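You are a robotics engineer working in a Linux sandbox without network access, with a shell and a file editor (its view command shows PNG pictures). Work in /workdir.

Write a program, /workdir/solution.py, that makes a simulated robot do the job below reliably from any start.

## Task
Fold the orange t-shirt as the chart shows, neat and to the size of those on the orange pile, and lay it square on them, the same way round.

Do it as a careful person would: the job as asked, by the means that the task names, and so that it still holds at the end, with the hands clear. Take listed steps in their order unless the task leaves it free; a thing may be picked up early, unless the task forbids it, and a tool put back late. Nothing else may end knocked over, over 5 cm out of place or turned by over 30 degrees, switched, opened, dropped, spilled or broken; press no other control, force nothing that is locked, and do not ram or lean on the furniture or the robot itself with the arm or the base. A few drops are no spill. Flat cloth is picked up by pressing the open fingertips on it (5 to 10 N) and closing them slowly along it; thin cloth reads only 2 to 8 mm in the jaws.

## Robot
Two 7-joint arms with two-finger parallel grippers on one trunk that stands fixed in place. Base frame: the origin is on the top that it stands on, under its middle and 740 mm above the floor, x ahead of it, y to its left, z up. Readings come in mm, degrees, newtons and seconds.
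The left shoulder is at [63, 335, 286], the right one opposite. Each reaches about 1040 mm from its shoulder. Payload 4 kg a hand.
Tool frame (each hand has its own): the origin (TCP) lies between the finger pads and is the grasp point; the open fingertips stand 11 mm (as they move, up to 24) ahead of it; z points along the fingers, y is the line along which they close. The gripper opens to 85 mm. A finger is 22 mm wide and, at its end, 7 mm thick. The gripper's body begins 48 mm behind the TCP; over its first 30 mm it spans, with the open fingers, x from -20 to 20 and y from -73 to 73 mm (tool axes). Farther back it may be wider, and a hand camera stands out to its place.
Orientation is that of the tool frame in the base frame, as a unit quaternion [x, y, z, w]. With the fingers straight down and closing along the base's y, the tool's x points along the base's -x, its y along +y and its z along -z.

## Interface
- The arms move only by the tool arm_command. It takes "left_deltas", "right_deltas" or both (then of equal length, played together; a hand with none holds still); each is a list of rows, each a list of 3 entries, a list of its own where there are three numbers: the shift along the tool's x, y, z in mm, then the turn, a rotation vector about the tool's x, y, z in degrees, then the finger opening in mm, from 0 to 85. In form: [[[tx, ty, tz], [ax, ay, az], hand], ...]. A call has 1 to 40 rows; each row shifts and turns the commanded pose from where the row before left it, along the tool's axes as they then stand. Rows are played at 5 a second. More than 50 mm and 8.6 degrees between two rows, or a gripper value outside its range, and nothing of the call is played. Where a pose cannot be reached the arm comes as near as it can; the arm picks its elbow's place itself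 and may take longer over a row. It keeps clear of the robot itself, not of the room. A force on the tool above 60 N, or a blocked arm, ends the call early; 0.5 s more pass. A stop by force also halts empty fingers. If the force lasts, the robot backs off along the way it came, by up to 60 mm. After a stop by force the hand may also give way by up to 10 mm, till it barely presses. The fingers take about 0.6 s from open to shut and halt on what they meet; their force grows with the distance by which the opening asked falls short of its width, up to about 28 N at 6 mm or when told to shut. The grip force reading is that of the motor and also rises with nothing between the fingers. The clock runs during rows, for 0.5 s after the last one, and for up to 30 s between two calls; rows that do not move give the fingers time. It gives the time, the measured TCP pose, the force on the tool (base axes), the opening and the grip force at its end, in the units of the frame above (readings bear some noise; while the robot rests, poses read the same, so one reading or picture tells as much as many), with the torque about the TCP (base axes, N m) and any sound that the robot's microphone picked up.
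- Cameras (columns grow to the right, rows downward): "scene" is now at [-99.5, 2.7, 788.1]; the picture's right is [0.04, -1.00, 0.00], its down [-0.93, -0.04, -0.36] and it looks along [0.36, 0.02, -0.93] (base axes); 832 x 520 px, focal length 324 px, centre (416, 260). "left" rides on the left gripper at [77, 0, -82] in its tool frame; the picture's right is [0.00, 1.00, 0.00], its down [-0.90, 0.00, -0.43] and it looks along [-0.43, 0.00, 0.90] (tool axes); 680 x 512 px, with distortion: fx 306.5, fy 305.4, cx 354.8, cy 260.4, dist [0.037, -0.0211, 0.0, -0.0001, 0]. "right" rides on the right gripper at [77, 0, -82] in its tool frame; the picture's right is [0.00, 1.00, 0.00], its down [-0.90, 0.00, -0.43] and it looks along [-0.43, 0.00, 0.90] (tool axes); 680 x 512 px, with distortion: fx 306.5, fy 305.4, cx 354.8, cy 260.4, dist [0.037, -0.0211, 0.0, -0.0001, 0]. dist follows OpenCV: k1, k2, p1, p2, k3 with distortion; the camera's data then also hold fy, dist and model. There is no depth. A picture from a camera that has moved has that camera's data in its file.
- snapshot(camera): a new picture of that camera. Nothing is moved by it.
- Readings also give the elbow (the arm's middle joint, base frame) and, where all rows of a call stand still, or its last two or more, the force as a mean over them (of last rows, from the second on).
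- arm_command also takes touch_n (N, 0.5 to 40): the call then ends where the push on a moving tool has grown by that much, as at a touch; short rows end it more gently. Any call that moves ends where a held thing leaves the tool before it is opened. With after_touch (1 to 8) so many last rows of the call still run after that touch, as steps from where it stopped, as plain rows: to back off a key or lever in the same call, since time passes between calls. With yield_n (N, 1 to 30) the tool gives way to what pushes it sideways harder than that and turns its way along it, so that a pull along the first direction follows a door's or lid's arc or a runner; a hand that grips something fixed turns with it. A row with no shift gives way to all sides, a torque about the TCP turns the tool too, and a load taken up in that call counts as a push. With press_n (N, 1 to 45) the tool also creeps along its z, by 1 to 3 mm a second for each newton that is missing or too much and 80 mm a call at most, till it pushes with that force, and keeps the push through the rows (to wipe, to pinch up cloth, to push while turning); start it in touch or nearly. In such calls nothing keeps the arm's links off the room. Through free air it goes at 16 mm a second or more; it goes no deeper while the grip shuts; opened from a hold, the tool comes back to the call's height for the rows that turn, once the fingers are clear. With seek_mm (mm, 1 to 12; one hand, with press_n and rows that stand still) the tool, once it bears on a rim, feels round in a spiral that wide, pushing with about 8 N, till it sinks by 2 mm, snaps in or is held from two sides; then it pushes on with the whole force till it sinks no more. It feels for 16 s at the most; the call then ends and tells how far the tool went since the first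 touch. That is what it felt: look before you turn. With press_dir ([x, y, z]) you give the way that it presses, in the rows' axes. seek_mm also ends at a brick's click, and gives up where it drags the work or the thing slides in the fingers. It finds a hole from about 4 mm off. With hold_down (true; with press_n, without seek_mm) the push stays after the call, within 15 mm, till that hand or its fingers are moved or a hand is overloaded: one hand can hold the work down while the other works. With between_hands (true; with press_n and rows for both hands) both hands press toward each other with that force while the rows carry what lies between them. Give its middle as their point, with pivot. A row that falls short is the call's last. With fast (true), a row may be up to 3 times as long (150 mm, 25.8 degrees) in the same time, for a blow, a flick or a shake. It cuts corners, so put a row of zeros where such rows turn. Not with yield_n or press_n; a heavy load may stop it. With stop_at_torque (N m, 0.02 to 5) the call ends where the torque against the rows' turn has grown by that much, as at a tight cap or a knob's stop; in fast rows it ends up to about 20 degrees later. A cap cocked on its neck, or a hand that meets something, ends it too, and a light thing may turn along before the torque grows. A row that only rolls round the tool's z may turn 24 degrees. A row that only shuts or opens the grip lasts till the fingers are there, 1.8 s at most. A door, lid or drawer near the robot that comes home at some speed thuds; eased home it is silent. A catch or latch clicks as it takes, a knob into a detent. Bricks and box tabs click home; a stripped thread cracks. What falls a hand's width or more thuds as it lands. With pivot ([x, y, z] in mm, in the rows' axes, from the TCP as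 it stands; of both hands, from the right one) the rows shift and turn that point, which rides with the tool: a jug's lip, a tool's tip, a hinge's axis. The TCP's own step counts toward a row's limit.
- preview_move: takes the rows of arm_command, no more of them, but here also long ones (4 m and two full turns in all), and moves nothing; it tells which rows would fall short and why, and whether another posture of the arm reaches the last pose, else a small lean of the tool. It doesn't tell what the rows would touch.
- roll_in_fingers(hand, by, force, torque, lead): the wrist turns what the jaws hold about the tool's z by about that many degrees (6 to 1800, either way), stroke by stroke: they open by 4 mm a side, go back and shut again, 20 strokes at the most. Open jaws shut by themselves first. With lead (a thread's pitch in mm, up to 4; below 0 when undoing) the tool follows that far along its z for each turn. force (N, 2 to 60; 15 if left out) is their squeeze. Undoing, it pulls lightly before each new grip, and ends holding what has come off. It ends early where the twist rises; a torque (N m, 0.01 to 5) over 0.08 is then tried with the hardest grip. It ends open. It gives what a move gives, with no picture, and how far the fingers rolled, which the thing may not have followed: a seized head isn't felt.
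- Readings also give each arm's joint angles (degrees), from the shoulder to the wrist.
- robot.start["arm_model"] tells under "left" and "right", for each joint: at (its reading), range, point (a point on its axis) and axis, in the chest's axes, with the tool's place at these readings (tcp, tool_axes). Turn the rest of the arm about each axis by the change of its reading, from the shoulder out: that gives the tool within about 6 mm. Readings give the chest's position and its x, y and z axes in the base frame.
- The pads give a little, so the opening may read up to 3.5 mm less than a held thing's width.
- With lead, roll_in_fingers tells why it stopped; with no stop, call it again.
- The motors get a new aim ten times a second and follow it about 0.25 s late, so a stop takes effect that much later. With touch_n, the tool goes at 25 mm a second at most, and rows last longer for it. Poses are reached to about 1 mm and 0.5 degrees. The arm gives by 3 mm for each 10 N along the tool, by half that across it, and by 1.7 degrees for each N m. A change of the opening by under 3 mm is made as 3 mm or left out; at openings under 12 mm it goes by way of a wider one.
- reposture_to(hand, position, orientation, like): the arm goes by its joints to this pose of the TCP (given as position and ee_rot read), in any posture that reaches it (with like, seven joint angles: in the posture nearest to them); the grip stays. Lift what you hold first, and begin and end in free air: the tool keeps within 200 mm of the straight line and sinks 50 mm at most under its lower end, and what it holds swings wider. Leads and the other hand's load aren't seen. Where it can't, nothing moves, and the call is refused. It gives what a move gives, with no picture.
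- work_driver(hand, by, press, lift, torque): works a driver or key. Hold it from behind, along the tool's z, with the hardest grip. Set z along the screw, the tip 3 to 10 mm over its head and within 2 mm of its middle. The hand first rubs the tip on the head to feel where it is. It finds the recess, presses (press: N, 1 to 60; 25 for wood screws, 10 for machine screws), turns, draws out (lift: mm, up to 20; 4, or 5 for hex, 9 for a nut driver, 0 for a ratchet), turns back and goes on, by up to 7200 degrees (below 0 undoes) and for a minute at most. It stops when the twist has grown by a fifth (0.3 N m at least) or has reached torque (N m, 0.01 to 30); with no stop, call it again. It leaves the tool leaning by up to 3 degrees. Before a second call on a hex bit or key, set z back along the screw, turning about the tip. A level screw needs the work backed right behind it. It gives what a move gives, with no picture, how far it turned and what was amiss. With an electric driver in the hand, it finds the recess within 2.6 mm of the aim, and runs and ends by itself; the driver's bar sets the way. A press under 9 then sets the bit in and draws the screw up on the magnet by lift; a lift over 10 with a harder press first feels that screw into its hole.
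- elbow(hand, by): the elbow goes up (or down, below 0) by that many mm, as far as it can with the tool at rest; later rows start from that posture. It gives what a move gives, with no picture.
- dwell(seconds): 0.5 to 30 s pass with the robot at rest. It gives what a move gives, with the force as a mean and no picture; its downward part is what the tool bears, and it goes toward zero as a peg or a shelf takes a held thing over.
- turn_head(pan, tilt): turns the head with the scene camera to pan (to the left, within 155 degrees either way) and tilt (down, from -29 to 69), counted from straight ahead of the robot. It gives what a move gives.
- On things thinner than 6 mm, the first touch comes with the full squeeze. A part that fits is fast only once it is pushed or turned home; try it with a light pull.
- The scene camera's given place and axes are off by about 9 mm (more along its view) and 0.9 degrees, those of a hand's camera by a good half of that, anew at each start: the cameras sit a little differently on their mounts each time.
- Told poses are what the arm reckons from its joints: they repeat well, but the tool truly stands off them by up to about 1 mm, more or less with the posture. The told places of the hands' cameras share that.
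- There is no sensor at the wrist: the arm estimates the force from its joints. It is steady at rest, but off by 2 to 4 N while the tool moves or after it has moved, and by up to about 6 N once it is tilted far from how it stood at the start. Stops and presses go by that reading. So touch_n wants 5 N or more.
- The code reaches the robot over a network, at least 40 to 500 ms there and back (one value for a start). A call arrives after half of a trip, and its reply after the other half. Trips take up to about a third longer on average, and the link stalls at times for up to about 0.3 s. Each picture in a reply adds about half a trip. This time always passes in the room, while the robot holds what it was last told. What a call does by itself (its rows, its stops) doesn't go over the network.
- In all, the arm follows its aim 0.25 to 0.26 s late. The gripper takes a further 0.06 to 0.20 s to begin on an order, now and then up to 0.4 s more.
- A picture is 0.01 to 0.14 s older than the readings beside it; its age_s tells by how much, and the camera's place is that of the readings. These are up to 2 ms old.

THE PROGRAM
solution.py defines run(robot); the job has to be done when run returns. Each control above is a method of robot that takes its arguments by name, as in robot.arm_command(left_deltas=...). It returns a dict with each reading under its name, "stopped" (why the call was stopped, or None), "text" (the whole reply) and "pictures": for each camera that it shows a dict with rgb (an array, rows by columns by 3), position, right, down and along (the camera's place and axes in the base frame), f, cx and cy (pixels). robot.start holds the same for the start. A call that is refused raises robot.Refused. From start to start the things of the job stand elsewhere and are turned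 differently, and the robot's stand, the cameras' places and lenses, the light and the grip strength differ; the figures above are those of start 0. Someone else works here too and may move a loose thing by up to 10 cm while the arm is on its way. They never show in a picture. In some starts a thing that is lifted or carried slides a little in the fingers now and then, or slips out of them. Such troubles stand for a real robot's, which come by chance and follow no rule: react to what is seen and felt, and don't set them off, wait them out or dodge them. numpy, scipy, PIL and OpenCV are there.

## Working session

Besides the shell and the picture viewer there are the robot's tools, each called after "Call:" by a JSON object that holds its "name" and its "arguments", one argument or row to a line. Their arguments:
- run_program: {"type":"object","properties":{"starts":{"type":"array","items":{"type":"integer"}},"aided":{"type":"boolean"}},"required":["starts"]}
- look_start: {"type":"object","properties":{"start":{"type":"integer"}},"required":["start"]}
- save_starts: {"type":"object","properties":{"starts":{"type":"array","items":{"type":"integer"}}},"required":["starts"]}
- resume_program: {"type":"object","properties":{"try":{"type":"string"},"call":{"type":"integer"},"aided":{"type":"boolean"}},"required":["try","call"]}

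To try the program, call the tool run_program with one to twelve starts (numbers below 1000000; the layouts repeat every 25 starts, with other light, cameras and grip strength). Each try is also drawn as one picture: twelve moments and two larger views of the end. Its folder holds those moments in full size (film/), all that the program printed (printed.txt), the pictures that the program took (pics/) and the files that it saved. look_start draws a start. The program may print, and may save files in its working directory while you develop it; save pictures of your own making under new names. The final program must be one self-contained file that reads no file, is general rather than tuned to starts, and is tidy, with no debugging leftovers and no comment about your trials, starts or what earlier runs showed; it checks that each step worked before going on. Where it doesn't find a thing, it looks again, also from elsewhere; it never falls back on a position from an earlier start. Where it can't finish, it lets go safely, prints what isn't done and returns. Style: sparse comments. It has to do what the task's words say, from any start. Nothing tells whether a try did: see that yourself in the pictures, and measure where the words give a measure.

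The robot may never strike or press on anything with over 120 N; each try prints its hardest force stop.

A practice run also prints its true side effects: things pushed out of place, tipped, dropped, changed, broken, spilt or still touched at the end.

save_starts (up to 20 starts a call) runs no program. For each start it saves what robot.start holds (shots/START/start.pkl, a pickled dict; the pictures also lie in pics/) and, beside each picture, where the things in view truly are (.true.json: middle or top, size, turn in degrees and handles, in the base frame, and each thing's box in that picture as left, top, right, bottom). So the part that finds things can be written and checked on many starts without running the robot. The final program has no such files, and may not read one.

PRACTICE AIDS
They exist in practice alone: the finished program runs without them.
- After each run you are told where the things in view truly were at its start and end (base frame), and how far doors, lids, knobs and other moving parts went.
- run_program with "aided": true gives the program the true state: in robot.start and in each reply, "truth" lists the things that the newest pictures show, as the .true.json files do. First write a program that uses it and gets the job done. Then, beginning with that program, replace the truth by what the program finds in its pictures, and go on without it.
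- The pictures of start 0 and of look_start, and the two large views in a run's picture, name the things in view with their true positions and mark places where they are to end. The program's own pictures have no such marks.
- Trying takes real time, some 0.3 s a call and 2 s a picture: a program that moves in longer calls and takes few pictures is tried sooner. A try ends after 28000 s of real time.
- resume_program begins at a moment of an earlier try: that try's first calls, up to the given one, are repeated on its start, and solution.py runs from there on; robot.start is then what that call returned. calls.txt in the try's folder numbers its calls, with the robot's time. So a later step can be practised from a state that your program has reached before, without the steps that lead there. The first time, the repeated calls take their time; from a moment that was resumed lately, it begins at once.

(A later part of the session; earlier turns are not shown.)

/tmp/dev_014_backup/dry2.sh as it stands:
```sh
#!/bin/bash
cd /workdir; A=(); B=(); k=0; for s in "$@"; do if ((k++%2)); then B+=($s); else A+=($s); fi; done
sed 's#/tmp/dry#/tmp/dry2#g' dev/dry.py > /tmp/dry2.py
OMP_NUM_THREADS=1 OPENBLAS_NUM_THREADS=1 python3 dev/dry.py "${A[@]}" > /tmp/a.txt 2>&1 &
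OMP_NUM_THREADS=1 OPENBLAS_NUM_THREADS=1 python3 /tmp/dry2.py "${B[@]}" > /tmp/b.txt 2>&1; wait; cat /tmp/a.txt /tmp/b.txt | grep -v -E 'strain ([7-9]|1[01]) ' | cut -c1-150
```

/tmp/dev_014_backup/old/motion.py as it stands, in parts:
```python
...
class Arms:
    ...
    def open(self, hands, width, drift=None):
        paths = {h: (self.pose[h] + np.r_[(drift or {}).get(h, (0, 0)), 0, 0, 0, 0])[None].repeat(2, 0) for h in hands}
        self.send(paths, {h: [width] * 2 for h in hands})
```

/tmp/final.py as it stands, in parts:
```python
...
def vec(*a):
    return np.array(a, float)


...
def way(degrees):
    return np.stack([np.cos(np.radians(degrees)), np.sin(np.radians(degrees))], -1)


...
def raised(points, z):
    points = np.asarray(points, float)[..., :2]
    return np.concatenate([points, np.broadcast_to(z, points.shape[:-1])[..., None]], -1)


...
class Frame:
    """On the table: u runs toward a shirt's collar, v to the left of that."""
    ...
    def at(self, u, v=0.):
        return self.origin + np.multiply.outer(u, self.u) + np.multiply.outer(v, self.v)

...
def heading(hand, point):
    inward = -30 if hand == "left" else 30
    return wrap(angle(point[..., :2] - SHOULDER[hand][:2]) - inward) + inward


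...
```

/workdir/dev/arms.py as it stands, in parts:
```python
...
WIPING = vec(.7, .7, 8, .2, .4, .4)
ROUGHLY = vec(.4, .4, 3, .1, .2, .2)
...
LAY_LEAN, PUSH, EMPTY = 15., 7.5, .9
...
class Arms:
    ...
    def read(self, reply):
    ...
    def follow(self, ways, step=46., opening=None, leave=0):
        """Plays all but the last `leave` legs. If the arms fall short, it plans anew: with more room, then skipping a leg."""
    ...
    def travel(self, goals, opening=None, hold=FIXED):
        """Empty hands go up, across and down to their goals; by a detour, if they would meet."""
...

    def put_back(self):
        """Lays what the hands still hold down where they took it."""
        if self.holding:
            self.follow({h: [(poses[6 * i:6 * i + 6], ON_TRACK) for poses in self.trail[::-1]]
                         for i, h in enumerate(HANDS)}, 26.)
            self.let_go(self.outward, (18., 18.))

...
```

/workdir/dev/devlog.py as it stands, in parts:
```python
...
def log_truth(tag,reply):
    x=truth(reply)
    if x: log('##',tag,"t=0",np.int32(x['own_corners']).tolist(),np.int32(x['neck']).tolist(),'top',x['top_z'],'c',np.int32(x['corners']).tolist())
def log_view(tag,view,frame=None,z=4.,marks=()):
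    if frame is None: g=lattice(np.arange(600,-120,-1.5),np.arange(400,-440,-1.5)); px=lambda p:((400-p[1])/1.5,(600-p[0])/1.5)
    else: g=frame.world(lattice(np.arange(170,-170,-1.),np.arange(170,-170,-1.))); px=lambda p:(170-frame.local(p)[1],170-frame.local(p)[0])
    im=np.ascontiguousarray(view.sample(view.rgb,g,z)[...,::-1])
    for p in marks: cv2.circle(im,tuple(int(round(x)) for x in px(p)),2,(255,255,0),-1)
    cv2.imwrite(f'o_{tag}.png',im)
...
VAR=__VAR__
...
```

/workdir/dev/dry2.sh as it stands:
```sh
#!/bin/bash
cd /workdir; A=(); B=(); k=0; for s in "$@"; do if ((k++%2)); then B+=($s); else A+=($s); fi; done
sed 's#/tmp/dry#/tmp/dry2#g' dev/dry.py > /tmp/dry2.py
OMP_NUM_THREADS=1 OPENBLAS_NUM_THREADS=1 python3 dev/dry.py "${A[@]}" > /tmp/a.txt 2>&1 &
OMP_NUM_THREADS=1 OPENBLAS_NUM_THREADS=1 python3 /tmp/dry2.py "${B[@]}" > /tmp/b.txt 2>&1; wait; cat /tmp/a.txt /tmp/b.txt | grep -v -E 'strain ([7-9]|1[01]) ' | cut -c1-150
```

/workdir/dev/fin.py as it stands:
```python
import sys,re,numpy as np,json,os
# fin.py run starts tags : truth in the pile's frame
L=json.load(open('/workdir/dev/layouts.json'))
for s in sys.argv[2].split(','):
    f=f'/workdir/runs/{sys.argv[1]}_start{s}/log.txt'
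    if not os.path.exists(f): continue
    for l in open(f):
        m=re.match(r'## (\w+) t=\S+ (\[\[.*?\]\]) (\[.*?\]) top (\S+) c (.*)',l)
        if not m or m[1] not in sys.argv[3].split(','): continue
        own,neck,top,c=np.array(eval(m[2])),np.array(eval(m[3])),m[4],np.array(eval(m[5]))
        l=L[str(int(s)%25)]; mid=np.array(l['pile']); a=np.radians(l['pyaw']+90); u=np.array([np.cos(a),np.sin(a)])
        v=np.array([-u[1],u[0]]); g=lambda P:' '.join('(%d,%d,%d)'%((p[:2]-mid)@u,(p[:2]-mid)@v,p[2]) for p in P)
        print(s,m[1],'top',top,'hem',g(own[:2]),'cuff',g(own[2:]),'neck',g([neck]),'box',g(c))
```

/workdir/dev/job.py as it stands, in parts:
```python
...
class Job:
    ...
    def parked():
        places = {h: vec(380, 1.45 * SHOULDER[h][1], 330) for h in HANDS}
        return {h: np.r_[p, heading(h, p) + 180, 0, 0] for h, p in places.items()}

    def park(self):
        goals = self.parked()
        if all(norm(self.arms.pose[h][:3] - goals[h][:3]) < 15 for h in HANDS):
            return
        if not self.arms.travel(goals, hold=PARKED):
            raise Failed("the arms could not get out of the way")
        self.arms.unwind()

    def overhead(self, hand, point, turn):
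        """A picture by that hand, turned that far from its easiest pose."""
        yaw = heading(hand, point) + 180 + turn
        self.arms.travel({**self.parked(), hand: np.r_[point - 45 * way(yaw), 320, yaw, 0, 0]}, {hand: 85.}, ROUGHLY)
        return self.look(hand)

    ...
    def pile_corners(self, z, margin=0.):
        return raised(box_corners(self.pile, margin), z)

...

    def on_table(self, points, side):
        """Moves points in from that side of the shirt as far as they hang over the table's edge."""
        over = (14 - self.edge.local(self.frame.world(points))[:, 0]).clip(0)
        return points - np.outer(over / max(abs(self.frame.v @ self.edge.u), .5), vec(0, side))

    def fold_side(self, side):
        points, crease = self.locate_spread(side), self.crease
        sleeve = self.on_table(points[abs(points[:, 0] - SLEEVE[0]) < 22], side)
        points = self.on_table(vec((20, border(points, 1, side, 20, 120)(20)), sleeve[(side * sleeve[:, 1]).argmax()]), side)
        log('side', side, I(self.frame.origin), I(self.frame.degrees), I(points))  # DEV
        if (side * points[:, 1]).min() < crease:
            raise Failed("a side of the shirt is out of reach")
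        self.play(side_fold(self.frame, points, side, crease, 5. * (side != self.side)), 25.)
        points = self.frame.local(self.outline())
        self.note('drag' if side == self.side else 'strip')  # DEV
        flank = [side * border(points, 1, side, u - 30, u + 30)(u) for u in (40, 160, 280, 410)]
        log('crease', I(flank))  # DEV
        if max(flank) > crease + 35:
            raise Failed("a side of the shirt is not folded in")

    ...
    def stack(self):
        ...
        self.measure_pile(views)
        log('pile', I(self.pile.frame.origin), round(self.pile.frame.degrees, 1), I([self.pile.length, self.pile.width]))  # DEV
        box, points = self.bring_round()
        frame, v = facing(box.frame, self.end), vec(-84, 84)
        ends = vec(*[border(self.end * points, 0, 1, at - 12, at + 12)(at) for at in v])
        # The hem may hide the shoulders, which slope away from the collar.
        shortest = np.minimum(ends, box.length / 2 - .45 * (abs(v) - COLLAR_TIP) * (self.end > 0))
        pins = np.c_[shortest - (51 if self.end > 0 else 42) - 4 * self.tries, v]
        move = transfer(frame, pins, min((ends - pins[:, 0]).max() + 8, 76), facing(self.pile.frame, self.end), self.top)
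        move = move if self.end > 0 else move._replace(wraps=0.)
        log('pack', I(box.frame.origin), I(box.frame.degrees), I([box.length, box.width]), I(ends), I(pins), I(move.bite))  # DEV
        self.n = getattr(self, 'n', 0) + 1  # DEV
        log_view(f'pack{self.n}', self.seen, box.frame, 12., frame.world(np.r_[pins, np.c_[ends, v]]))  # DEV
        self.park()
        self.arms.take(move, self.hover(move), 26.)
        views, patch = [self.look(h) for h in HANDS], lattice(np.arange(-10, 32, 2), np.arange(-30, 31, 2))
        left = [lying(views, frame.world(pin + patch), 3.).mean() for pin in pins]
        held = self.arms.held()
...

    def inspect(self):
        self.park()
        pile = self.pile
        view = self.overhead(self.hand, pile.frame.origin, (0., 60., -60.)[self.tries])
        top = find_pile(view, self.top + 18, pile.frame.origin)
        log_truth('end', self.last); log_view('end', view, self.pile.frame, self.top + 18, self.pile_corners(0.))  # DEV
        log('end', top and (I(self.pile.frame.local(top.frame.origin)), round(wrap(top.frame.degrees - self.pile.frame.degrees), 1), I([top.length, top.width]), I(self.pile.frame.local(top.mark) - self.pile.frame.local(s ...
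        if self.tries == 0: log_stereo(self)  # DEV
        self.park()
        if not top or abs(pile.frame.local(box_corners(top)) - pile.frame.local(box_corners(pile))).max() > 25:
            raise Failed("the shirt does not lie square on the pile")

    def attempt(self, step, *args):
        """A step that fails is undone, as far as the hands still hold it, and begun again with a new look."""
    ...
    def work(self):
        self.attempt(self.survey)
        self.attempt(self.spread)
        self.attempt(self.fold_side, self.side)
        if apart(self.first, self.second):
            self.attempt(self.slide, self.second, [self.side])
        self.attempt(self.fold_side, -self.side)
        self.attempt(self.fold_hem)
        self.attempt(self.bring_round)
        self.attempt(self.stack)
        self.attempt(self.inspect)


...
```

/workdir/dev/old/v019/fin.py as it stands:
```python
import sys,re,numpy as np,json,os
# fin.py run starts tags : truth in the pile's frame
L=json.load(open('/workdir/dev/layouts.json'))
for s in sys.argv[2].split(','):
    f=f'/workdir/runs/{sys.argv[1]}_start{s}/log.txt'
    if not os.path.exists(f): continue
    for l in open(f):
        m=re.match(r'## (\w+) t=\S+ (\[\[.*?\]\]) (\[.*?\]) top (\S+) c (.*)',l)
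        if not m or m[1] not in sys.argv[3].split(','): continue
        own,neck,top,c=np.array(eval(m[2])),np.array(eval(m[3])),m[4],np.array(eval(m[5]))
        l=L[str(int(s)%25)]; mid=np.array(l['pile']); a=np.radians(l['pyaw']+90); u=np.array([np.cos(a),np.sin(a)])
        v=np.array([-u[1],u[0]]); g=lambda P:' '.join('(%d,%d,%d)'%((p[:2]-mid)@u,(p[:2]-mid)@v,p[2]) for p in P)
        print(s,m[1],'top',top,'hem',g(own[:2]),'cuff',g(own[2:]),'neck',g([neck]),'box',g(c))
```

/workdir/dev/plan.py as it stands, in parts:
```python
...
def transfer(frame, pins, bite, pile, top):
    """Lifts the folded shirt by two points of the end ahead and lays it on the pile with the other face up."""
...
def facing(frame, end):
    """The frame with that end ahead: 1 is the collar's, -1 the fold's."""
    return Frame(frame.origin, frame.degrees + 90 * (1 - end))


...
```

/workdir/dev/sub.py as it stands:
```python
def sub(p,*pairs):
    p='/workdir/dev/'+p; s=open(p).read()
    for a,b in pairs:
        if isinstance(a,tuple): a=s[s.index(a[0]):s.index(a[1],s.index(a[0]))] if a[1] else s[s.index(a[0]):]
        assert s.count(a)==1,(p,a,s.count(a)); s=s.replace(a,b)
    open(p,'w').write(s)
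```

View /workdir/pics/t.png

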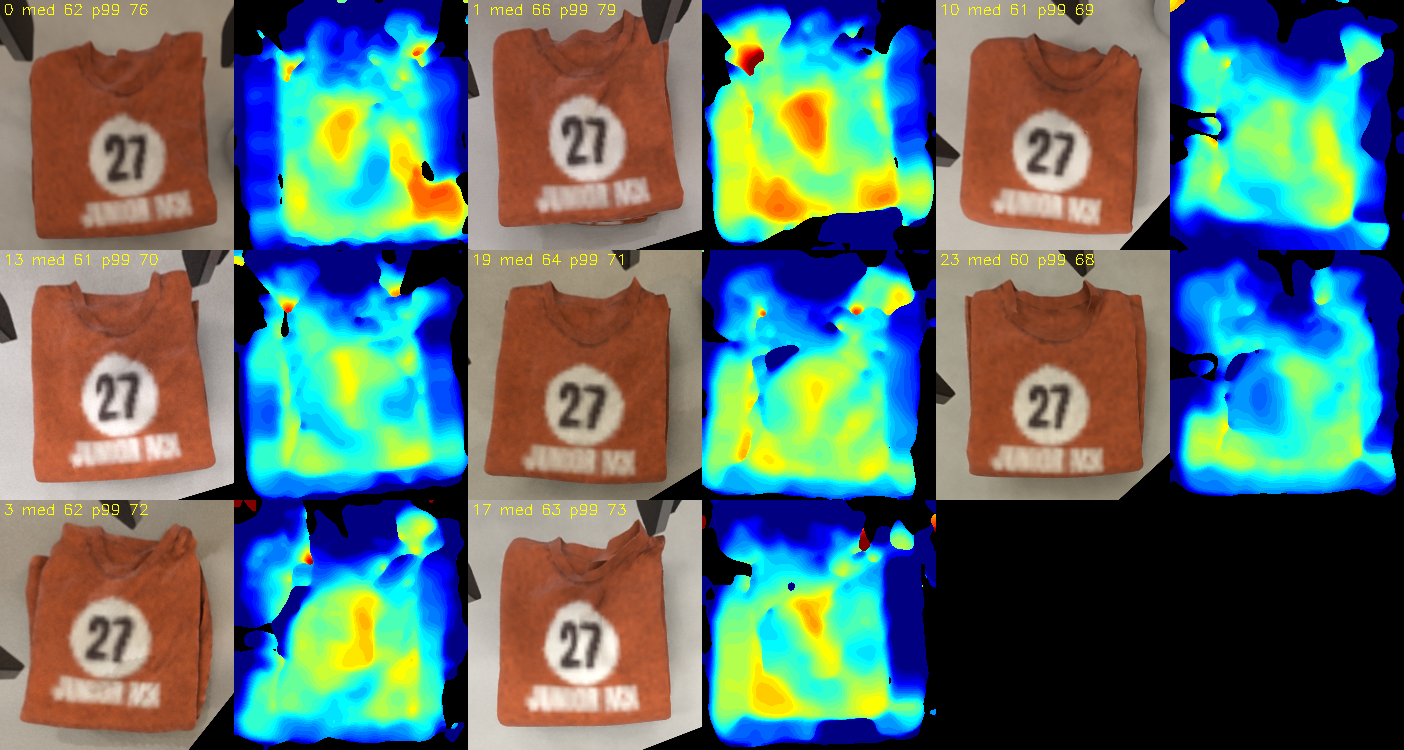

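```bash
cd /workdir && grep -ho "top [0-9.]* " <(grep -h "^survey" runs/030_start*/log.txt) | tr '\n' ' '; python3 - <<'E'
exec(open('/workdir/dev/sub.py').read())
sub('arms.py',
('''    def put_back(self):''','''    def stroke(self, hand, points, degrees, others):
        """One hand's shut fingertips trail through these points, flat side first in that direction."""
        easy = heading(hand, points[0]) + 180
        poses = np.c_[points, np.tile(np.r_[easy + (degrees - easy) % 180 - 90, -LAY_LEAN * way(degrees)], (len(points), 1))]
        if self.travel({**others, hand: poses[0]}, {hand: 0.}, ROUGHLY):
            self.follow({hand: [(pose, WIPING) for pose in poses[1:]]}, 16.)

    def put_back(self):'''))
sub('job.py',
('''    def on_table(self, points, side):
        """Moves points in from that side of the shirt as far as they hang over the table's edge."""
        over = (14 - self.edge''','''    def on_table(self, points, side, margin):
        """Moves points in from that side of the shirt till they lie that far inside the table's edge."""
        over = (margin - self.edge'''),
('''SLEEVE[0]) < 22], side)''','''SLEEVE[0]) < 22], side, 20)'''),
('''sleeve[(side * sleeve[:, 1]).argmax()]), side)''','''sleeve[(side * sleeve[:, 1]).argmax()]), side, 14)'''),
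('''        move = transfer(frame, pins, min((ends - pins[:, 0]).max() + 8, 76), facing(self.pile.frame, self.end), self.top)
''','''        goal = facing(Frame(self.pile.frame.at(4.), self.pile.frame.degrees), self.end)
        move = transfer(frame, pins, min((ends - pins[:, 0]).max() + 8, 76), goal, self.top)
'''),
('''    def inspect(self):''','''    def smooth(self):
        """Strokes the two corners outward, which lays down what the pinch has left standing."""
        self.park()
        view = self.overhead(self.hand, self.pile.frame.origin, 0.); log_truth('before', self.last); log_view('before', view, self.pile.frame, self.top + 18, self.pile_corners(0.))  # DEV
        frame = facing(self.pile.frame, self.end)
        u, z = vec(15, 15, 55, 138, 138), self.top + vec(70, 34, 20, 15, 70)
        z[2:4] -= VAR.get('lower', 0)  # DEV
        self.arms.stroke(self.hand, np.vstack([raised(frame.at(u, v), z) for v in (-66, 66)]), frame.degrees, self.parked())

    def inspect(self):'''),
('''        self.attempt(self.inspect)''','''        self.attempt(self.smooth)
        self.attempt(self.inspect)'''))
E
python3 dev/build.py; cat dev/build.py; cat dev/mock.py | cut -c1-200 | head -40; ls shots
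```

```text
top 36.8  top 37.6  top 38.7  top 38.0  top 35.6  top 35.5  top 36.9  top 35.8  top 36.6  top 36.9  top 35.1  top 36.4  import sys,json,pickle,re
mode=sys.argv[1] if len(sys.argv)>1 else 'dev'
parts=['motion','arms','vision']+(['devlog'] if mode=='dev' else [])+['plan','job']
s=''.join(open('/workdir/dev/'+f+'.py').read() for f in parts)
if mode=='dev':
    env={}; exec(open('/workdir/dev/var.txt').read(),env); d=env['PER']
    f={i:round(pickle.load(open(f'/workdir/shots/{i}/start.pkl','rb'))['pictures']['scene']['f'],2) for i in d}
    assert len(set(f.values()))==len(f)
    s=s.replace('__VAR__',repr(env['BASE'])).replace('__PER__',repr({f[i]:v for i,v in d.items()}))
else:
    s=''.join(l for l in s.splitlines(True) if not l.rstrip().endswith('# DEV'))
    assert 'VAR' not in s and 'log' not in s.replace('np.log','')
open(sys.argv[2] if len(sys.argv)>2 else '/workdir/solution.py','w').write(s)
import numpy as np, pickle, copy
from scipy.spatial.transform import Rotation as R
class Mock:
    class Refused(Exception): pass
    def __init__(s,i):
        import json
        s.start=pickle.load(open(f'/workdir/shots/{i}/start.pkl','rb')); s.start['truth']=json.load(open(f'/workdir/shots/{i}/pics/000_scene.true.json'))['things']
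        s.s=dict(s.start); s.s['text']=''; s.hd={}
    def arm_command(s,left_deltas=None,right_deltas=None,**k):
        s.s=dict(s.s); n=0
        if left_deltas and right_deltas: assert len(left_deltas)==len(right_deltas)
        for h,rows in (('left',left_deltas),('right',right_deltas)):
            if not rows: continue
            n=len(rows); assert 1<=n<=40
            p=np.array(s.s[h+'_position']); r=R.from_quat(s.s[h+'_ee_rot'])
            for t,a,w in rows:
                assert np.linalg.norm(t)<=50 and np.linalg.norm(a)<=8.6 and 0<=w<=85
                p=p+r.apply(t); r=r*R.from_rotvec(a,degrees=True)
            s.s[h+'_position']=p.tolist(); s.s[h+'_ee_rot']=r.as_quat().tolist(); s.s[h+'_gripper_width']=max(w,5.5)
            sg=1 if h=='right' else -1; sh=np.array([60,-330*sg]); z=r.apply([0,0,1]); wr=(p-310*z)[:2]-sh; hd=np.degrees(np.arctan2(wr[1],wr[0]))
            old=s.hd.get(h); s.hd[h]=hd; q=list(s.s[h+'_joint angles'])
            if old is None: o=np.array(s.start[h+'_position'])[:2]-sh; old=np.degrees(np.arctan2(o[1],o[0]))
            x=r.apply([-1,0,0]); l=np.cross([0,0,-1],z); n_=np.linalg.norm(l)
            if n_>1e-6: x=R.from_rotvec(-l/n_*np.arccos(-z[2])).apply(x)
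            guess=sg*q[6]-sum(a[2] for t,a,w in rows)-((hd-old+180)%360-180); roll=np.degrees(np.arctan2(x[1],x[0]))-hd-180
            q[6]=sg*(guess+(roll-guess+180)%360-180); s.s[h+'_joint angles']=q
        s.s['time']+=n*.2+.6
        return s.s
    def snapshot(s,camera): return s.s
    def turn_head(s,**k): return s.s
    def reposture_to(s,**k): return s.s
    def dwell(s,**k): return s.s
    def elbow(s,**k): return s.s
0
1
10
11
12
13
14
15
16
17
18
19
2
20
21
22
23
24
25
26
27
28
29
3
30
31
4
5
50
51
55
6
7
75
8
9
```

```bash
cd /workdir && sed -i 's/self.top + vec(70, 34, 20, 15, 70)/self.top + vec(70, 36, 23, 18, 70)/' dev/job.py; for f in runs/02[5679]_start*/log.txt runs/030_start*/log.txt; do s=${f#*start}; s=${s%/*}; echo $((s%25)) $(awk '/^pack /,0' $f | grep -c "back out"); done | sort -n | awk '{a[$1]=a[$1] $2} END{for(k=0;k<25;k++) printf "%d:%s ",k,a[k]}'; echo; cat dev/dry.py | cut -c1-220
```

```text
0:1111 1:0000 2:0 3:0000 4: 5:000011 6:0000 7:000 8:0 9:1 10:00 11: 12:00 13:11 14:1 15:11 16:000 17:000 18:0 19:1111 20:111 21:0 22:11 23:00000 24:0 
import sys,os,time,json,traceback
sys.path.insert(0,'/workdir/dev'); from mock import Mock
os.makedirs('/tmp/dry',exist_ok=True); os.chdir('/tmp/dry')
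exec(open(os.environ.get('SOL','/workdir/solution.py')).read())
LAY=json.load(open('/workdir/dev/layouts.json'))
class Sim(Mock):
    def __init__(s,i):
        Mock.__init__(s,i); s.l=LAY[str(i%25)]; s.pile=Frame(s.l['pile'],s.l['pyaw']+90)
        hem=find_hem(View(s.start['pictures']['scene'])); c=np.array(s.l['hem'])
        s.shirt=Frame(c.mean(0),angle(c[1]-c[0])).world(Frame(hem.corners.mean(0),angle(hem.corners[1]-hem.corners[0])).local(hem.outline))
        sc=View(s.start['pictures']['scene']); s.icons=[o for o in sc.outlines(150.,150.) if area(o)<4000 and norm(sc.ground(sc.pixels(raised(o.mean(0),150.)),30.)-s.pile.origin)>220]
    def snapshot(s,camera):
        p=dict(s.start['pictures'][camera])
        if camera=='scene':
            t=np.radians(69); p.update(position=[-100,0,788],right=[0,-1,0],down=[-np.sin(t),0,-np.cos(t)],along=[np.cos(t),0,-np.sin(t)])
        else:
            r=Rotation.from_quat(s.s[camera+'_ee_rot']); p.update(position=s.s[camera+'_position']+r.apply([77,0,-82]),right=r.apply([0,1,0]),down=r.apply(unit([-.9,0,-.43])),along=r.apply(unit([-.43,0,.9])))
        v=View(p); H,W=v.rgb.shape[:2]; g=v.ground(lattice(np.arange(W),np.arange(H)).transpose(1,0,2),0.)
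        im=np.where((g@way(s.l['a'])<s.l['edge'])[...,None],200,110).astype(np.uint8).repeat(3,-1)
        def draw(o,z,c):
            q=v.pixels(raised(along(o,4.),z)); q=q[q[:,0]>-999]
            if len(q)>2: cv2.fillPoly(im,[np.int32(q*16)],c,cv2.LINE_AA,4)
        O=(200,80,35); draw(s.shirt,3,O); draw(s.pile.world([(115,103),(115,-103),(-115,-103),(-115,103)]),33,O); draw(s.pile.at(-43)+50*way(np.arange(0,360,10)),41,(230,230,230))
        for o in s.icons: draw(o,150,O)
        p['rgb']=im; return dict(s.s,pictures={camera:p})
Arms.drift=lambda s,h:0
FLAT=np.r_[OUTLINE[:6],[(464,0)],OUTLINE[6:]]
def hook(name,after):
    f=getattr(Job,name)
    def g(self,*a,**k): r=f(self,*a,**k); after(self,self.robot,*a); return r
    setattr(Job,name,g)
def put(s,frame,loc): s.loc=along(loc,4.); s.fr=frame; s.shirt=frame.world(s.loc)
def after_play(j,s,*a):
    f=sys._getframe(2); n=f.f_code.co_name; side=f.f_locals.get('side')
    if n=='spread':
        L=f.f_locals
        if L['stop'] and not getattr(s,'stopped',0): s.stopped=1; put(s,L['stop'],vec((0,168),(120,160),(300,50),(300,-50),(120,-160),(0,-168)))
        else: put(s,j.first,FLAT)
    if n=='fold_side': put(s,s.fr,np.c_[s.loc[:,0],side*np.minimum(side*s.loc[:,1],104)])
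hook('play',after_play)
_ly=lying
def lying(views,grid,z): return _ly(views,grid,z)&(grid.shape[0]>50)
hook('fold_hem',lambda j,s,*a:put(s,j.frame,np.c_[np.maximum(s.loc[:,0],240)-360,s.loc[:,1]]))
_push=Arms.push
def push(a,move,poses):
    _push(a,move,poses); L=sys._getframe(1).f_locals; put(a.robot,L.get('goal') or L['place'],a.robot.loc)
Arms.push=push
_fs=find_shoulders
def find_shoulders(views,expected):
    try: _fs(views,expected)
    except Failed: pass
    return expected
for i in sys.argv[1:]:
    open('log.txt','w').close(); t=time.time(); m=Sim(int(i))
    try: run(m)
    except Exception: traceback.print_exc()
    print('=====',i,'%.1f s'%(time.time()-t),'sim %.0f'%m.s['time'])
    L=open('log.txt').read().split('\n')
    print('\n'.join(l[:200] for l in L if os.environ.get('FULL') or 'strain' in l or 'FAIL' in l or 'RETRY' in l or 'BEST' in l))
```

```bash
cd /workdir && sed -i "s/L=sys._getframe(1).f_locals; put(a.robot,L.get('goal') or L\['place'\],a.robot.loc)/L=sys._getframe(2).f_locals; put(a.robot,L.get('goal') or L['self'].place,a.robot.loc)/" dev/dry.py && cat > dev/var.txt <<'E'
BASE={}
PER={i:dict(lower=5) for i in (9,14,19,22,11,23)}
E
python3 dev/build.py && (FULL=1 timeout 560 bash dev/dry2.sh 19 4 > /tmp/o.txt; grep -E "=====|FAIL|RETRY|strain|Trace|Error|^folded" /tmp/o.txt; awk '/STEP smooth/,/STEP inspect/' /tmp/o.txt)
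```

```text
===== 19 142.9 s sim 260
folded [243,67] 80 [235,204]
folded [244,-92] 70 [235,204]
folded [244,-92] 70 [235,204]
===== 4 138.7 s sim 258
folded [220,66] 104 [235,205]
folded [259,-31] 44 [235,204]
folded [259,-31] 44 [235,204]
STEP smooth() at 229.7999999999999
t=232.8 r=142  | l [233,-24,269,139,-12,-10] e0/0 F[0,0,0] w31.0 | r [183,-555,262,115,9,-1] e0/0 F[0,0,0] w31.0
t=235.8 r=142  | l [380,478,330,205,0,0] e0/0 F[0,0,0] w31.0 | r [380,-478,330,155,0,0] e0/0 F[0,0,0] w31.0
t=237.6 r=142  | l [380,478,330,205,0,0] e0/0 F[0,0,0] w31.0 | r [165,-604,320,111,0,0] e0/0 F[0,0,0] w85.0
## before t=0 [[234, -16, 2], [203, -343, 2], [-28, -204, 1], [-33, -120, 1]] [7, -186, 35] top 105.0 c [[234, -16, 2], [-46, -96, 28], [-20, -227, 12
t=239.4 r=143  | l [380,478,330,205,0,0] e0/0 F[0,0,0] w31.0 | r [144,-495,111,81,13,7] e0/0 F[0,0,0] w5.5
t=248.0 r=143  | r [2,-606,111,81,15,-2] e0/0 F[0,0,0] w5.5
STEP inspect() at 247.99999999999991
STEP smooth() at 227.8
t=231.0 r=138  | l [222,-61,271,159,-14,-20] e0/0 F[0,0,0] w31.0 | r [215,-618,264,134,8,4] e0/0 F[0,0,0] w31.0
t=234.2 r=138  | l [380,478,330,206,0,0] e0/0 F[0,0,0] w31.0 | r [380,-478,330,155,0,0] e0/0 F[0,0,0] w31.0
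t=236.2 r=138  | l [380,479,330,205,0,0] e0/0 F[0,0,0] w31.0 | r [161,-655,320,107,0,0] e0/0 F[0,0,0] w85.0
## before t=0 [[317, -39, 2], [286, -365, 2], [55, -226, 1], [50, -142, 1]] [90, -208, 35] top 104.0 c [[317, -39, 2], [37, -117, 28], [63, -249, 12],
t=238.0 r=138  | l [380,478,330,205,0,0] e0/0 F[0,0,0] w31.0 | r [106,-559,112,115,14,6] e0/0 F[0,0,0] w5.5
t=246.2 r=138  | r [51,-730,112,115,14,6] e0/0 F[0,0,0] w5.5
STEP inspect() at 246.2
```

Call:
{"name": "run_program", "arguments": {
  "starts": [0,9,13,14,15,19,20,22,4,11,17,23],
  "aided": true
}}

```text
start 0: the program ran to its end; ended at 554 s after 228 calls; force stops 0; side effects: none; picture: runs/031_start0/film.png
truly, at the start (base frame, mm): orange t-shirt middle [66.0, -145.0, 23.0], its own corners (two of the hem, then the upper outer ends) [[191.0, 34.0, 2.0], [239.0, -290.0, 2.0], [-18.0, -210.0, 1.0], [-43.0, -130.0, 1.0]], the middle of its top edge [12.0, -184.0, 34.0], 38% lying open; folded orange t-shirt middle [114.0, -535.0, 31.0], turned 108.0 degrees; folded orange t-shirt middle [116.0, -544.0, 10.0], turned 105.0 degrees
truly, at the end (base frame, mm): orange t-shirt middle [84.0, -543.0, 53.0], its own corners (two of the hem, then the upper outer ends) [[27.0, -625.0, 47.0], [2.0, -522.0, 50.0], [23.0, -483.0, 57.0], [91.0, -518.0, 46.0]], the middle of its top edge [-19.0, -571.0, 2.0], 28% lying open; folded orange t-shirt middle [114.0, -535.0, 31.0], turned 108.0 degrees; folded orange t-shirt middle [116.0, -544.0, 10.0], turned 105.0 degrees
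Not done: the shirt does not lie square on the pile

start 9: the program ran to its end; ended at 551 s after 213 calls; force stops 0; side effects: none; picture: runs/031_start9/film.png
truly, at the start (base frame, mm): orange t-shirt middle [82.0, -166.0, 23.0], its own corners (two of the hem, then the upper outer ends) [[221.0, 3.0, 2.0], [243.0, -324.0, 2.0], [-7.0, -224.0, 1.0], [-25.0, -142.0, 1.0]], the middle of its top edge [25.0, -201.0, 35.0], 38% lying open; folded orange t-shirt middle [149.0, -533.0, 31.0], turned 78.0 degrees; folded orange t-shirt middle [151.0, -532.0, 10.0], turned 76.0 degrees
truly, at the end (base frame, mm): orange t-shirt middle [92.0, -506.0, 50.0], its own corners (two of the hem, then the upper outer ends) [[3.0, -549.0, 32.0], [18.0, -475.0, 11.0], [73.0, -563.0, 51.0], [59.0, -513.0, 54.0]], the middle of its top edge [13.0, -488.0, 2.0], 25% lying open; folded orange t-shirt middle [149.0, -533.0, 31.0], turned 78.0 degrees; folded orange t-shirt middle [151.0, -532.0, 10.0], turned 76.0 degrees
Not done: the shirt does not lie square on the pile

start 13: the program ran to its end; ended at 564 s after 203 calls; force stops 0; side effects: none; picture: runs/031_start13/film.png
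truly, at the start (base frame, mm): orange t-shirt middle [163.0, -154.0, 23.0], its own corners (two of the hem, then the upper outer ends) [[293.0, 21.0, 2.0], [332.0, -305.0, 2.0], [77.0, -217.0, 1.0], [55.0, -136.0, 1.0]], the middle of its top edge [108.0, -192.0, 35.0], 38% lying open; folded orange t-shirt middle [215.0, -557.0, 31.0], turned 109.0 degrees; folded orange t-shirt middle [217.0, -565.0, 10.0], turned 106.0 degrees
truly, at the end (base frame, mm): orange t-shirt middle [164.0, -570.0, 52.0], its own corners (two of the hem, then the upper outer ends) [[117.0, -641.0, 43.0], [90.0, -555.0, 46.0], [167.0, -625.0, 50.0], [118.0, -532.0, 57.0]], the middle of its top edge [71.0, -614.0, 2.0], 26% lying open; folded orange t-shirt middle [215.0, -557.0, 31.0], turned 109.0 degrees; folded orange t-shirt middle [217.0, -565.0, 10.0], turned 106.0 degrees
Not done: the shirt does not lie square on the pile

start 14: the program ran to its end; ended at 549 s after 208 calls; force stops 0; side effects: none; picture: runs/031_start14/film.png
truly, at the start (base frame, mm): orange t-shirt middle [120.0, -146.0, 23.0], its own corners (two of the hem, then the upper outer ends) [[277.0, 6.0, 2.0], [263.0, -321.0, 2.0], [25.0, -194.0, 1.0], [16.0, -111.0, 1.0]], the middle of its top edge [59.0, -175.0, 35.0], 38% lying open; folded orange t-shirt middle [198.0, -560.0, 31.0], turned 97.0 degrees; folded orange t-shirt middle [198.0, -568.0, 10.0], turned 95.0 degrees
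truly, at the end (base frame, mm): orange t-shirt middle [132.0, -569.0, 48.0], its own corners (two of the hem, then the upper outer ends) [[61.0, -622.0, 2.0], [41.0, -536.0, 5.0], [117.0, -557.0, 50.0], [123.0, -536.0, 50.0]], the middle of its top edge [43.0, -582.0, 2.0], 25% lying open; folded orange t-shirt middle [198.0, -560.0, 31.0], turned 98.0 degrees; folded orange t-shirt middle [198.0, -568.0, 10.0], turned 95.0 degrees
Not done: the shirt does not lie square on the pile

start 15: the program ran to its end; ended at 521 s after 196 calls; force stops 0; side effects: none; picture: runs/031_start15/film.png
truly, at the start (base frame, mm): orange t-shirt middle [148.0, -167.0, 23.0], its own corners (two of the hem, then the upper outer ends) [[335.0, -54.0, 2.0], [247.0, -370.0, 2.0], [44.0, -192.0, 1.0], [54.0, -109.0, 1.0]], the middle of its top edge [82.0, -181.0, 35.0], 38% lying open; folded orange t-shirt middle [187.0, -582.0, 31.0], turned 113.0 degrees; folded orange t-shirt middle [189.0, -587.0, 10.0], turned 110.0 degrees
truly, at the end (base frame, mm): orange t-shirt middle [190.0, -582.0, 53.0], its own corners (two of the hem, then the upper outer ends) [[100.0, -666.0, 49.0], [75.0, -579.0, 55.0], [205.0, -636.0, 52.0], [180.0, -574.0, 50.0]], the middle of its top edge [82.0, -612.0, 52.0], 27% lying open; folded orange t-shirt middle [186.0, -582.0, 31.0], turned 113.0 degrees; folded orange t-shirt middle [189.0, -587.0, 10.0], turned 110.0 degrees

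start 19: the program ran to its end; ended at 656 s after 254 calls; force stops 0; side effects: none; picture: runs/031_start19/film.png
truly, at the start (base frame, mm): orange t-shirt middle [70.0, -161.0, 23.0], its own corners (two of the hem, then the upper outer ends) [[234.0, -16.0, 2.0], [203.0, -343.0, 2.0], [-28.0, -204.0, 1.0], [-33.0, -120.0, 1.0]], the middle of its top edge [7.0, -186.0, 35.0], 38% lying open; folded orange t-shirt middle [149.0, -562.0, 31.0], turned 81.0 degrees; folded orange t-shirt middle [151.0, -558.0, 10.0], turned 78.0 degrees
truly, at the end (base frame, mm): orange t-shirt middle [87.0, -550.0, 48.0], its own corners (two of the hem, then the upper outer ends) [[4.0, -577.0, 8.0], [25.0, -470.0, 15.0], [61.0, -502.0, 47.0], [48.0, -536.0, 62.0]], the middle of its top edge [7.0, -524.0, 2.0], 27% lying open; folded orange t-shirt middle [149.0, -562.0, 31.0], turned 81.0 degrees; folded orange t-shirt middle [151.0, -558.0, 10.0], turned 78.0 degrees
Not done: the shirt does not lie square on the pile

start 20: the program ran to its end; ended at 598 s after 230 calls; force stops 0; side effects: none; picture: runs/031_start20/film.png
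truly, at the start (base frame, mm): orange t-shirt middle [61.0, -161.0, 23.0], its own corners (two of the hem, then the upper outer ends) [[209.0, 0.0, 2.0], [213.0, -328.0, 2.0], [-31.0, -215.0, 1.0], [-45.0, -132.0, 1.0]], the middle of its top edge [2.0, -193.0, 35.0], 38% lying open; folded orange t-shirt middle [124.0, -547.0, 31.0], turned 94.0 degrees; folded orange t-shirt middle [124.0, -553.0, 10.0], turned 91.0 degrees
truly, at the end (base frame, mm): orange t-shirt middle [136.0, -548.0, 53.0], its own corners (two of the hem, then the upper outer ends) [[27.0, -585.0, 51.0], [24.0, -518.0, 55.0], [127.0, -601.0, 50.0], [97.0, -584.0, 55.0]], the middle of its top edge [40.0, -529.0, 67.0], 27% lying open; folded orange t-shirt middle [124.0, -547.0, 31.0], turned 94.0 degrees; folded orange t-shirt middle [124.0, -553.0, 10.0], turned 91.0 degrees

start 22: the program ran to its end; ended at 493 s after 198 calls; force stops 0; side effects: none; picture: runs/031_start22/film.png
truly, at the start (base frame, mm): orange t-shirt middle [172.0, -201.0, 23.0], its own corners (two of the hem, then the upper outer ends) [[354.0, -80.0, 2.0], [280.0, -399.0, 2.0], [70.0, -231.0, 1.0], [76.0, -147.0, 1.0]], the middle of its top edge [107.0, -218.0, 35.0], 37% lying open; folded orange t-shirt middle [212.0, -612.0, 31.0], turned 108.0 degrees; folded orange t-shirt middle [214.0, -621.0, 10.0], turned 105.0 degrees
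truly, at the end (base frame, mm): orange t-shirt middle [177.0, -627.0, 52.0], its own corners (two of the hem, then the upper outer ends) [[100.0, -685.0, 39.0], [80.0, -596.0, 45.0], [175.0, -660.0, 47.0], [149.0, -652.0, 55.0]], the middle of its top edge [88.0, -642.0, 2.0], 27% lying open; folded orange t-shirt middle [212.0, -612.0, 31.0], turned 108.0 degrees; folded orange t-shirt middle [214.0, -621.0, 10.0], turned 105.0 degrees
Not done: the shirt does not lie square on the pile

start 4: the program ran to its end; ended at 494 s after 198 calls; force stops 0; side effects: none; picture: runs/031_start4/film.png
truly, at the start (base frame, mm): orange t-shirt middle [153.0, -183.0, 23.0], its own corners (two of the hem, then the upper outer ends) [[317.0, -39.0, 2.0], [286.0, -365.0, 2.0], [55.0, -226.0, 1.0], [50.0, -142.0, 1.0]], the middle of its top edge [90.0, -208.0, 35.0], 38% lying open; folded orange t-shirt middle [148.0, -612.0, 31.0], turned 115.0 degrees; folded orange t-shirt middle [151.0, -615.0, 10.0], turned 112.0 degrees
truly, at the end (base frame, mm): orange t-shirt middle [136.0, -614.0, 55.0], its own corners (two of the hem, then the upper outer ends) [[67.0, -687.0, 54.0], [35.0, -626.0, 53.0], [129.0, -645.0, 53.0], [143.0, -591.0, 46.0]], the middle of its top edge [35.0, -670.0, 34.0], 27% lying open; folded orange t-shirt middle [148.0, -612.0, 31.0], turned 115.0 degrees; folded orange t-shirt middle [151.0, -615.0, 10.0], turned 112.0 degrees

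start 11: the program ran to its end; ended at 560 s after 214 calls; force stops 0; side effects: none; picture: runs/031_start11/film.png
truly, at the start (base frame, mm): orange t-shirt middle [96.0, -185.0, 23.0], its own corners (two of the hem, then the upper outer ends) [[229.0, -12.0, 2.0], [262.0, -339.0, 2.0], [9.0, -247.0, 1.0], [-12.0, -165.0, 1.0]], the middle of its top edge [40.0, -222.0, 35.0], 38% lying open; folded orange t-shirt middle [119.0, -541.0, 31.0], turned 118.0 degrees; folded orange t-shirt middle [122.0, -543.0, 10.0], turned 115.0 degrees
truly, at the end (base frame, mm): orange t-shirt middle [112.0, -548.0, 53.0], its own corners (two of the hem, then the upper outer ends) [[31.0, -623.0, 50.0], [4.0, -546.0, 52.0], [90.0, -541.0, 53.0], [78.0, -529.0, 47.0]], the middle of its top edge [5.0, -593.0, 35.0], 28% lying open; folded orange t-shirt middle [119.0, -541.0, 31.0], turned 118.0 degrees; folded orange t-shirt middle [122.0, -543.0, 10.0], turned 115.0 degrees

start 17: the program ran to its end; ended at 495 s after 191 calls; force stops 0; side effects: none; picture: runs/031_start17/film.png
truly, at the start (base frame, mm): orange t-shirt middle [309.0, -244.0, 23.0], its own corners (two of the hem, then the upper outer ends) [[245.0, -35.0, 2.0], [530.0, -197.0, 2.0], [309.0, -351.0, 1.0], [230.0, -321.0, 1.0]], the middle of its top edge [307.0, -311.0, 35.0], 38% lying open; folding chart middle [197.0, -613.0, 133.0], turned 133.0 degrees; folded orange t-shirt middle [623.0, -531.0, 31.0], turned 141.0 degrees; folded orange t-shirt middle [628.0, -536.0, 10.0], turned 138.0 degrees
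truly, at the end (base frame, mm): orange t-shirt middle [604.0, -557.0, 53.0], its own corners (two of the hem, then the upper outer ends) [[576.0, -634.0, 51.0], [512.0, -607.0, 47.0], [570.0, -574.0, 46.0], [575.0, -531.0, 51.0]], the middle of its top edge [529.0, -613.0, 48.0], 26% lying open; folding chart middle [197.0, -613.0, 133.0], turned 133.0 degrees; folded orange t-shirt middle [623.0, -531.0, 31.0], turned 141.0 degrees; folded orange t-shirt middle [628.0, -536.0, 10.0], turned 138.0 degrees
Not done: the shirt does not lie square on the pile

start 23: the program ran to its end; ended at 510 s after 212 calls; force stops 0; side effects: none; picture: runs/031_start23/film.png
truly, at the start (base frame, mm): orange t-shirt middle [146.0, -101.0, 23.0], its own corners (two of the hem, then the upper outer ends) [[204.0, 109.0, 2.0], [357.0, -181.0, 2.0], [88.0, -191.0, 1.0], [38.0, -123.0, 1.0]], the middle of its top edge [107.0, -156.0, 35.0], 38% lying open; folded orange t-shirt middle [484.0, -312.0, 31.0], turned 141.0 degrees; folded orange t-shirt middle [489.0, -317.0, 10.0], turned 138.0 degrees
truly, at the end (base frame, mm): orange t-shirt middle [473.0, -326.0, 53.0], its own corners (two of the hem, then the upper outer ends) [[449.0, -420.0, 47.0], [374.0, -353.0, 50.0], [414.0, -330.0, 46.0], [469.0, -345.0, 51.0]], the middle of its top edge [403.0, -411.0, 7.0], 28% lying open; folded orange t-shirt middle [484.0, -312.0, 31.0], turned 141.0 degrees; folded orange t-shirt middle [489.0, -317.0, 10.0], turned 138.0 degrees
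Not done: the shirt does not lie square on the pile
```

```bash
cd /workdir; cp solution.py dev/old/v031.py; python3 dev/fin.py 031 0,9,13,14,15,19,20,22,4,11,17,23 before; for s in 0 9 13 14 15 19 20 22 4 11 17 23; do echo $s $(grep -E "^## (laid|before|end)" runs/031_start$s/log.txt | grep -o "top [0-9.]*" | head -3) $(grep -E "RETRY|back out" runs/031_start$s/log.txt | grep -v inspect | tr '\n' ';'); done; python3 dev/grid.py 031 0,9,13,14,15,19,20,22,4,11,17,23 before,end 0.75 3 "(0,340,0,340)"
```

```text
0 before top 76.0 hem (109,58,49) (96,-51,55) cuff (32,-77,55) (-6,-30,46) neck (115,11,43) box (-112,-105,65) (95,-115,37) (120,95,59) (-112,106,53)
9 before top 79.0 hem (104,37,51) (99,-38,58) cuff (14,55,51) (17,10,54) neck (95,-26,48) box (108,-98,47) (104,100,52) (-115,96,48) (-107,-111,48)
13 before top 81.0 hem (110,45,57) (112,-42,55) cuff (25,59,50) (18,-50,56) neck (115,-2,49) box (-103,-107,55) (110,-101,48) (112,103,48) (-112,95,56)
14 before top 86.0 hem (107,45,51) (107,-35,60) cuff (7,-5,51) (1,-25,52) neck (111,10,48) box (-110,-95,68) (113,-95,62) (112,97,54) (-108,108,55)
15 before top 93.0 hem (104,44,57) (98,-49,53) cuff (0,56,52) (-2,-10,51) neck (98,-11,56) box (-118,-100,51) (100,-107,51) (105,92,49) (-112,108,47)
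19 before top 77.0 hem (107,42,51) (100,-68,57) cuff (44,-40,46) (30,-3,55) neck (116,-13,52) box (98,-119,47) (110,104,52) (-99,112,37) (-119,-97,49)
20 before top 98.0 hem (98,31,53) (94,-42,59) cuff (0,55,50) (28,36,55) neck (50,-26,80) box (-124,-89,51) (100,-102,55) (95,92,53) (-112,113,50)
22 before top 74.0 hem (103,39,55) (102,-52,57) cuff (18,33,48) (34,16,52) neck (116,3,51) box (-112,-104,50) (97,-109,53) (112,96,43) (-107,112,42)
4 before top 79.0 hem (99,35,59) (92,-40,54) cuff (4,23,58) (-11,-20,46) neck (102,7,59) box (-114,-106,50) (108,-102,48) (98,102,57) (-114,97,51)
11 before top 82.0 hem (109,32,52) (99,-47,56) cuff (18,-14,54) (25,-29,47) neck (116,-5,49) box (-118,-97,55) (103,-109,46) (117,95,44) (-103,118,50)
17 before top 77.0 hem (93,30,55) (114,-38,64) cuff (45,-9,47) (15,-39,51) neck (104,-15,55) box (-96,-110,48) (123,-96,46) (109,93,59) (-110,102,48)
23 before top 76.0 hem (101,39,49) (89,-65,56) cuff (34,-42,47) (9,12,50) neck (102,-4,49) box (-114,-101,50) (97,-112,45) (108,95,62) (-123,101,53)
0 top 83.0 top 76.0 top 94.0 back out left;
9 top 89.0 top 79.0 top 88.0 back out left;
13 top 99.0 top 81.0 top 87.0 back out left;
14 top 97.0 top 86.0 top 86.0 back out left;
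15 top 88.0 top 93.0 top 75.0 back out left;
19 top 98.0 top 77.0 top 77.0 RETRY stack a layer of the shirt stayed on the table; back out left;
20 top 89.0 top 98.0 top 80.0 RETRY slide the shirt did not come along; back out left;
22 top 92.0 top 74.0 top 88.0 back out left;
4 top 91.0 top 79.0 top 82.0 back out left;
11 top 87.0 top 82.0 top 78.0 back out left;
17 top 96.0 top 77.0 top 84.0
23 top 83.0 top 76.0 top 84.0
```

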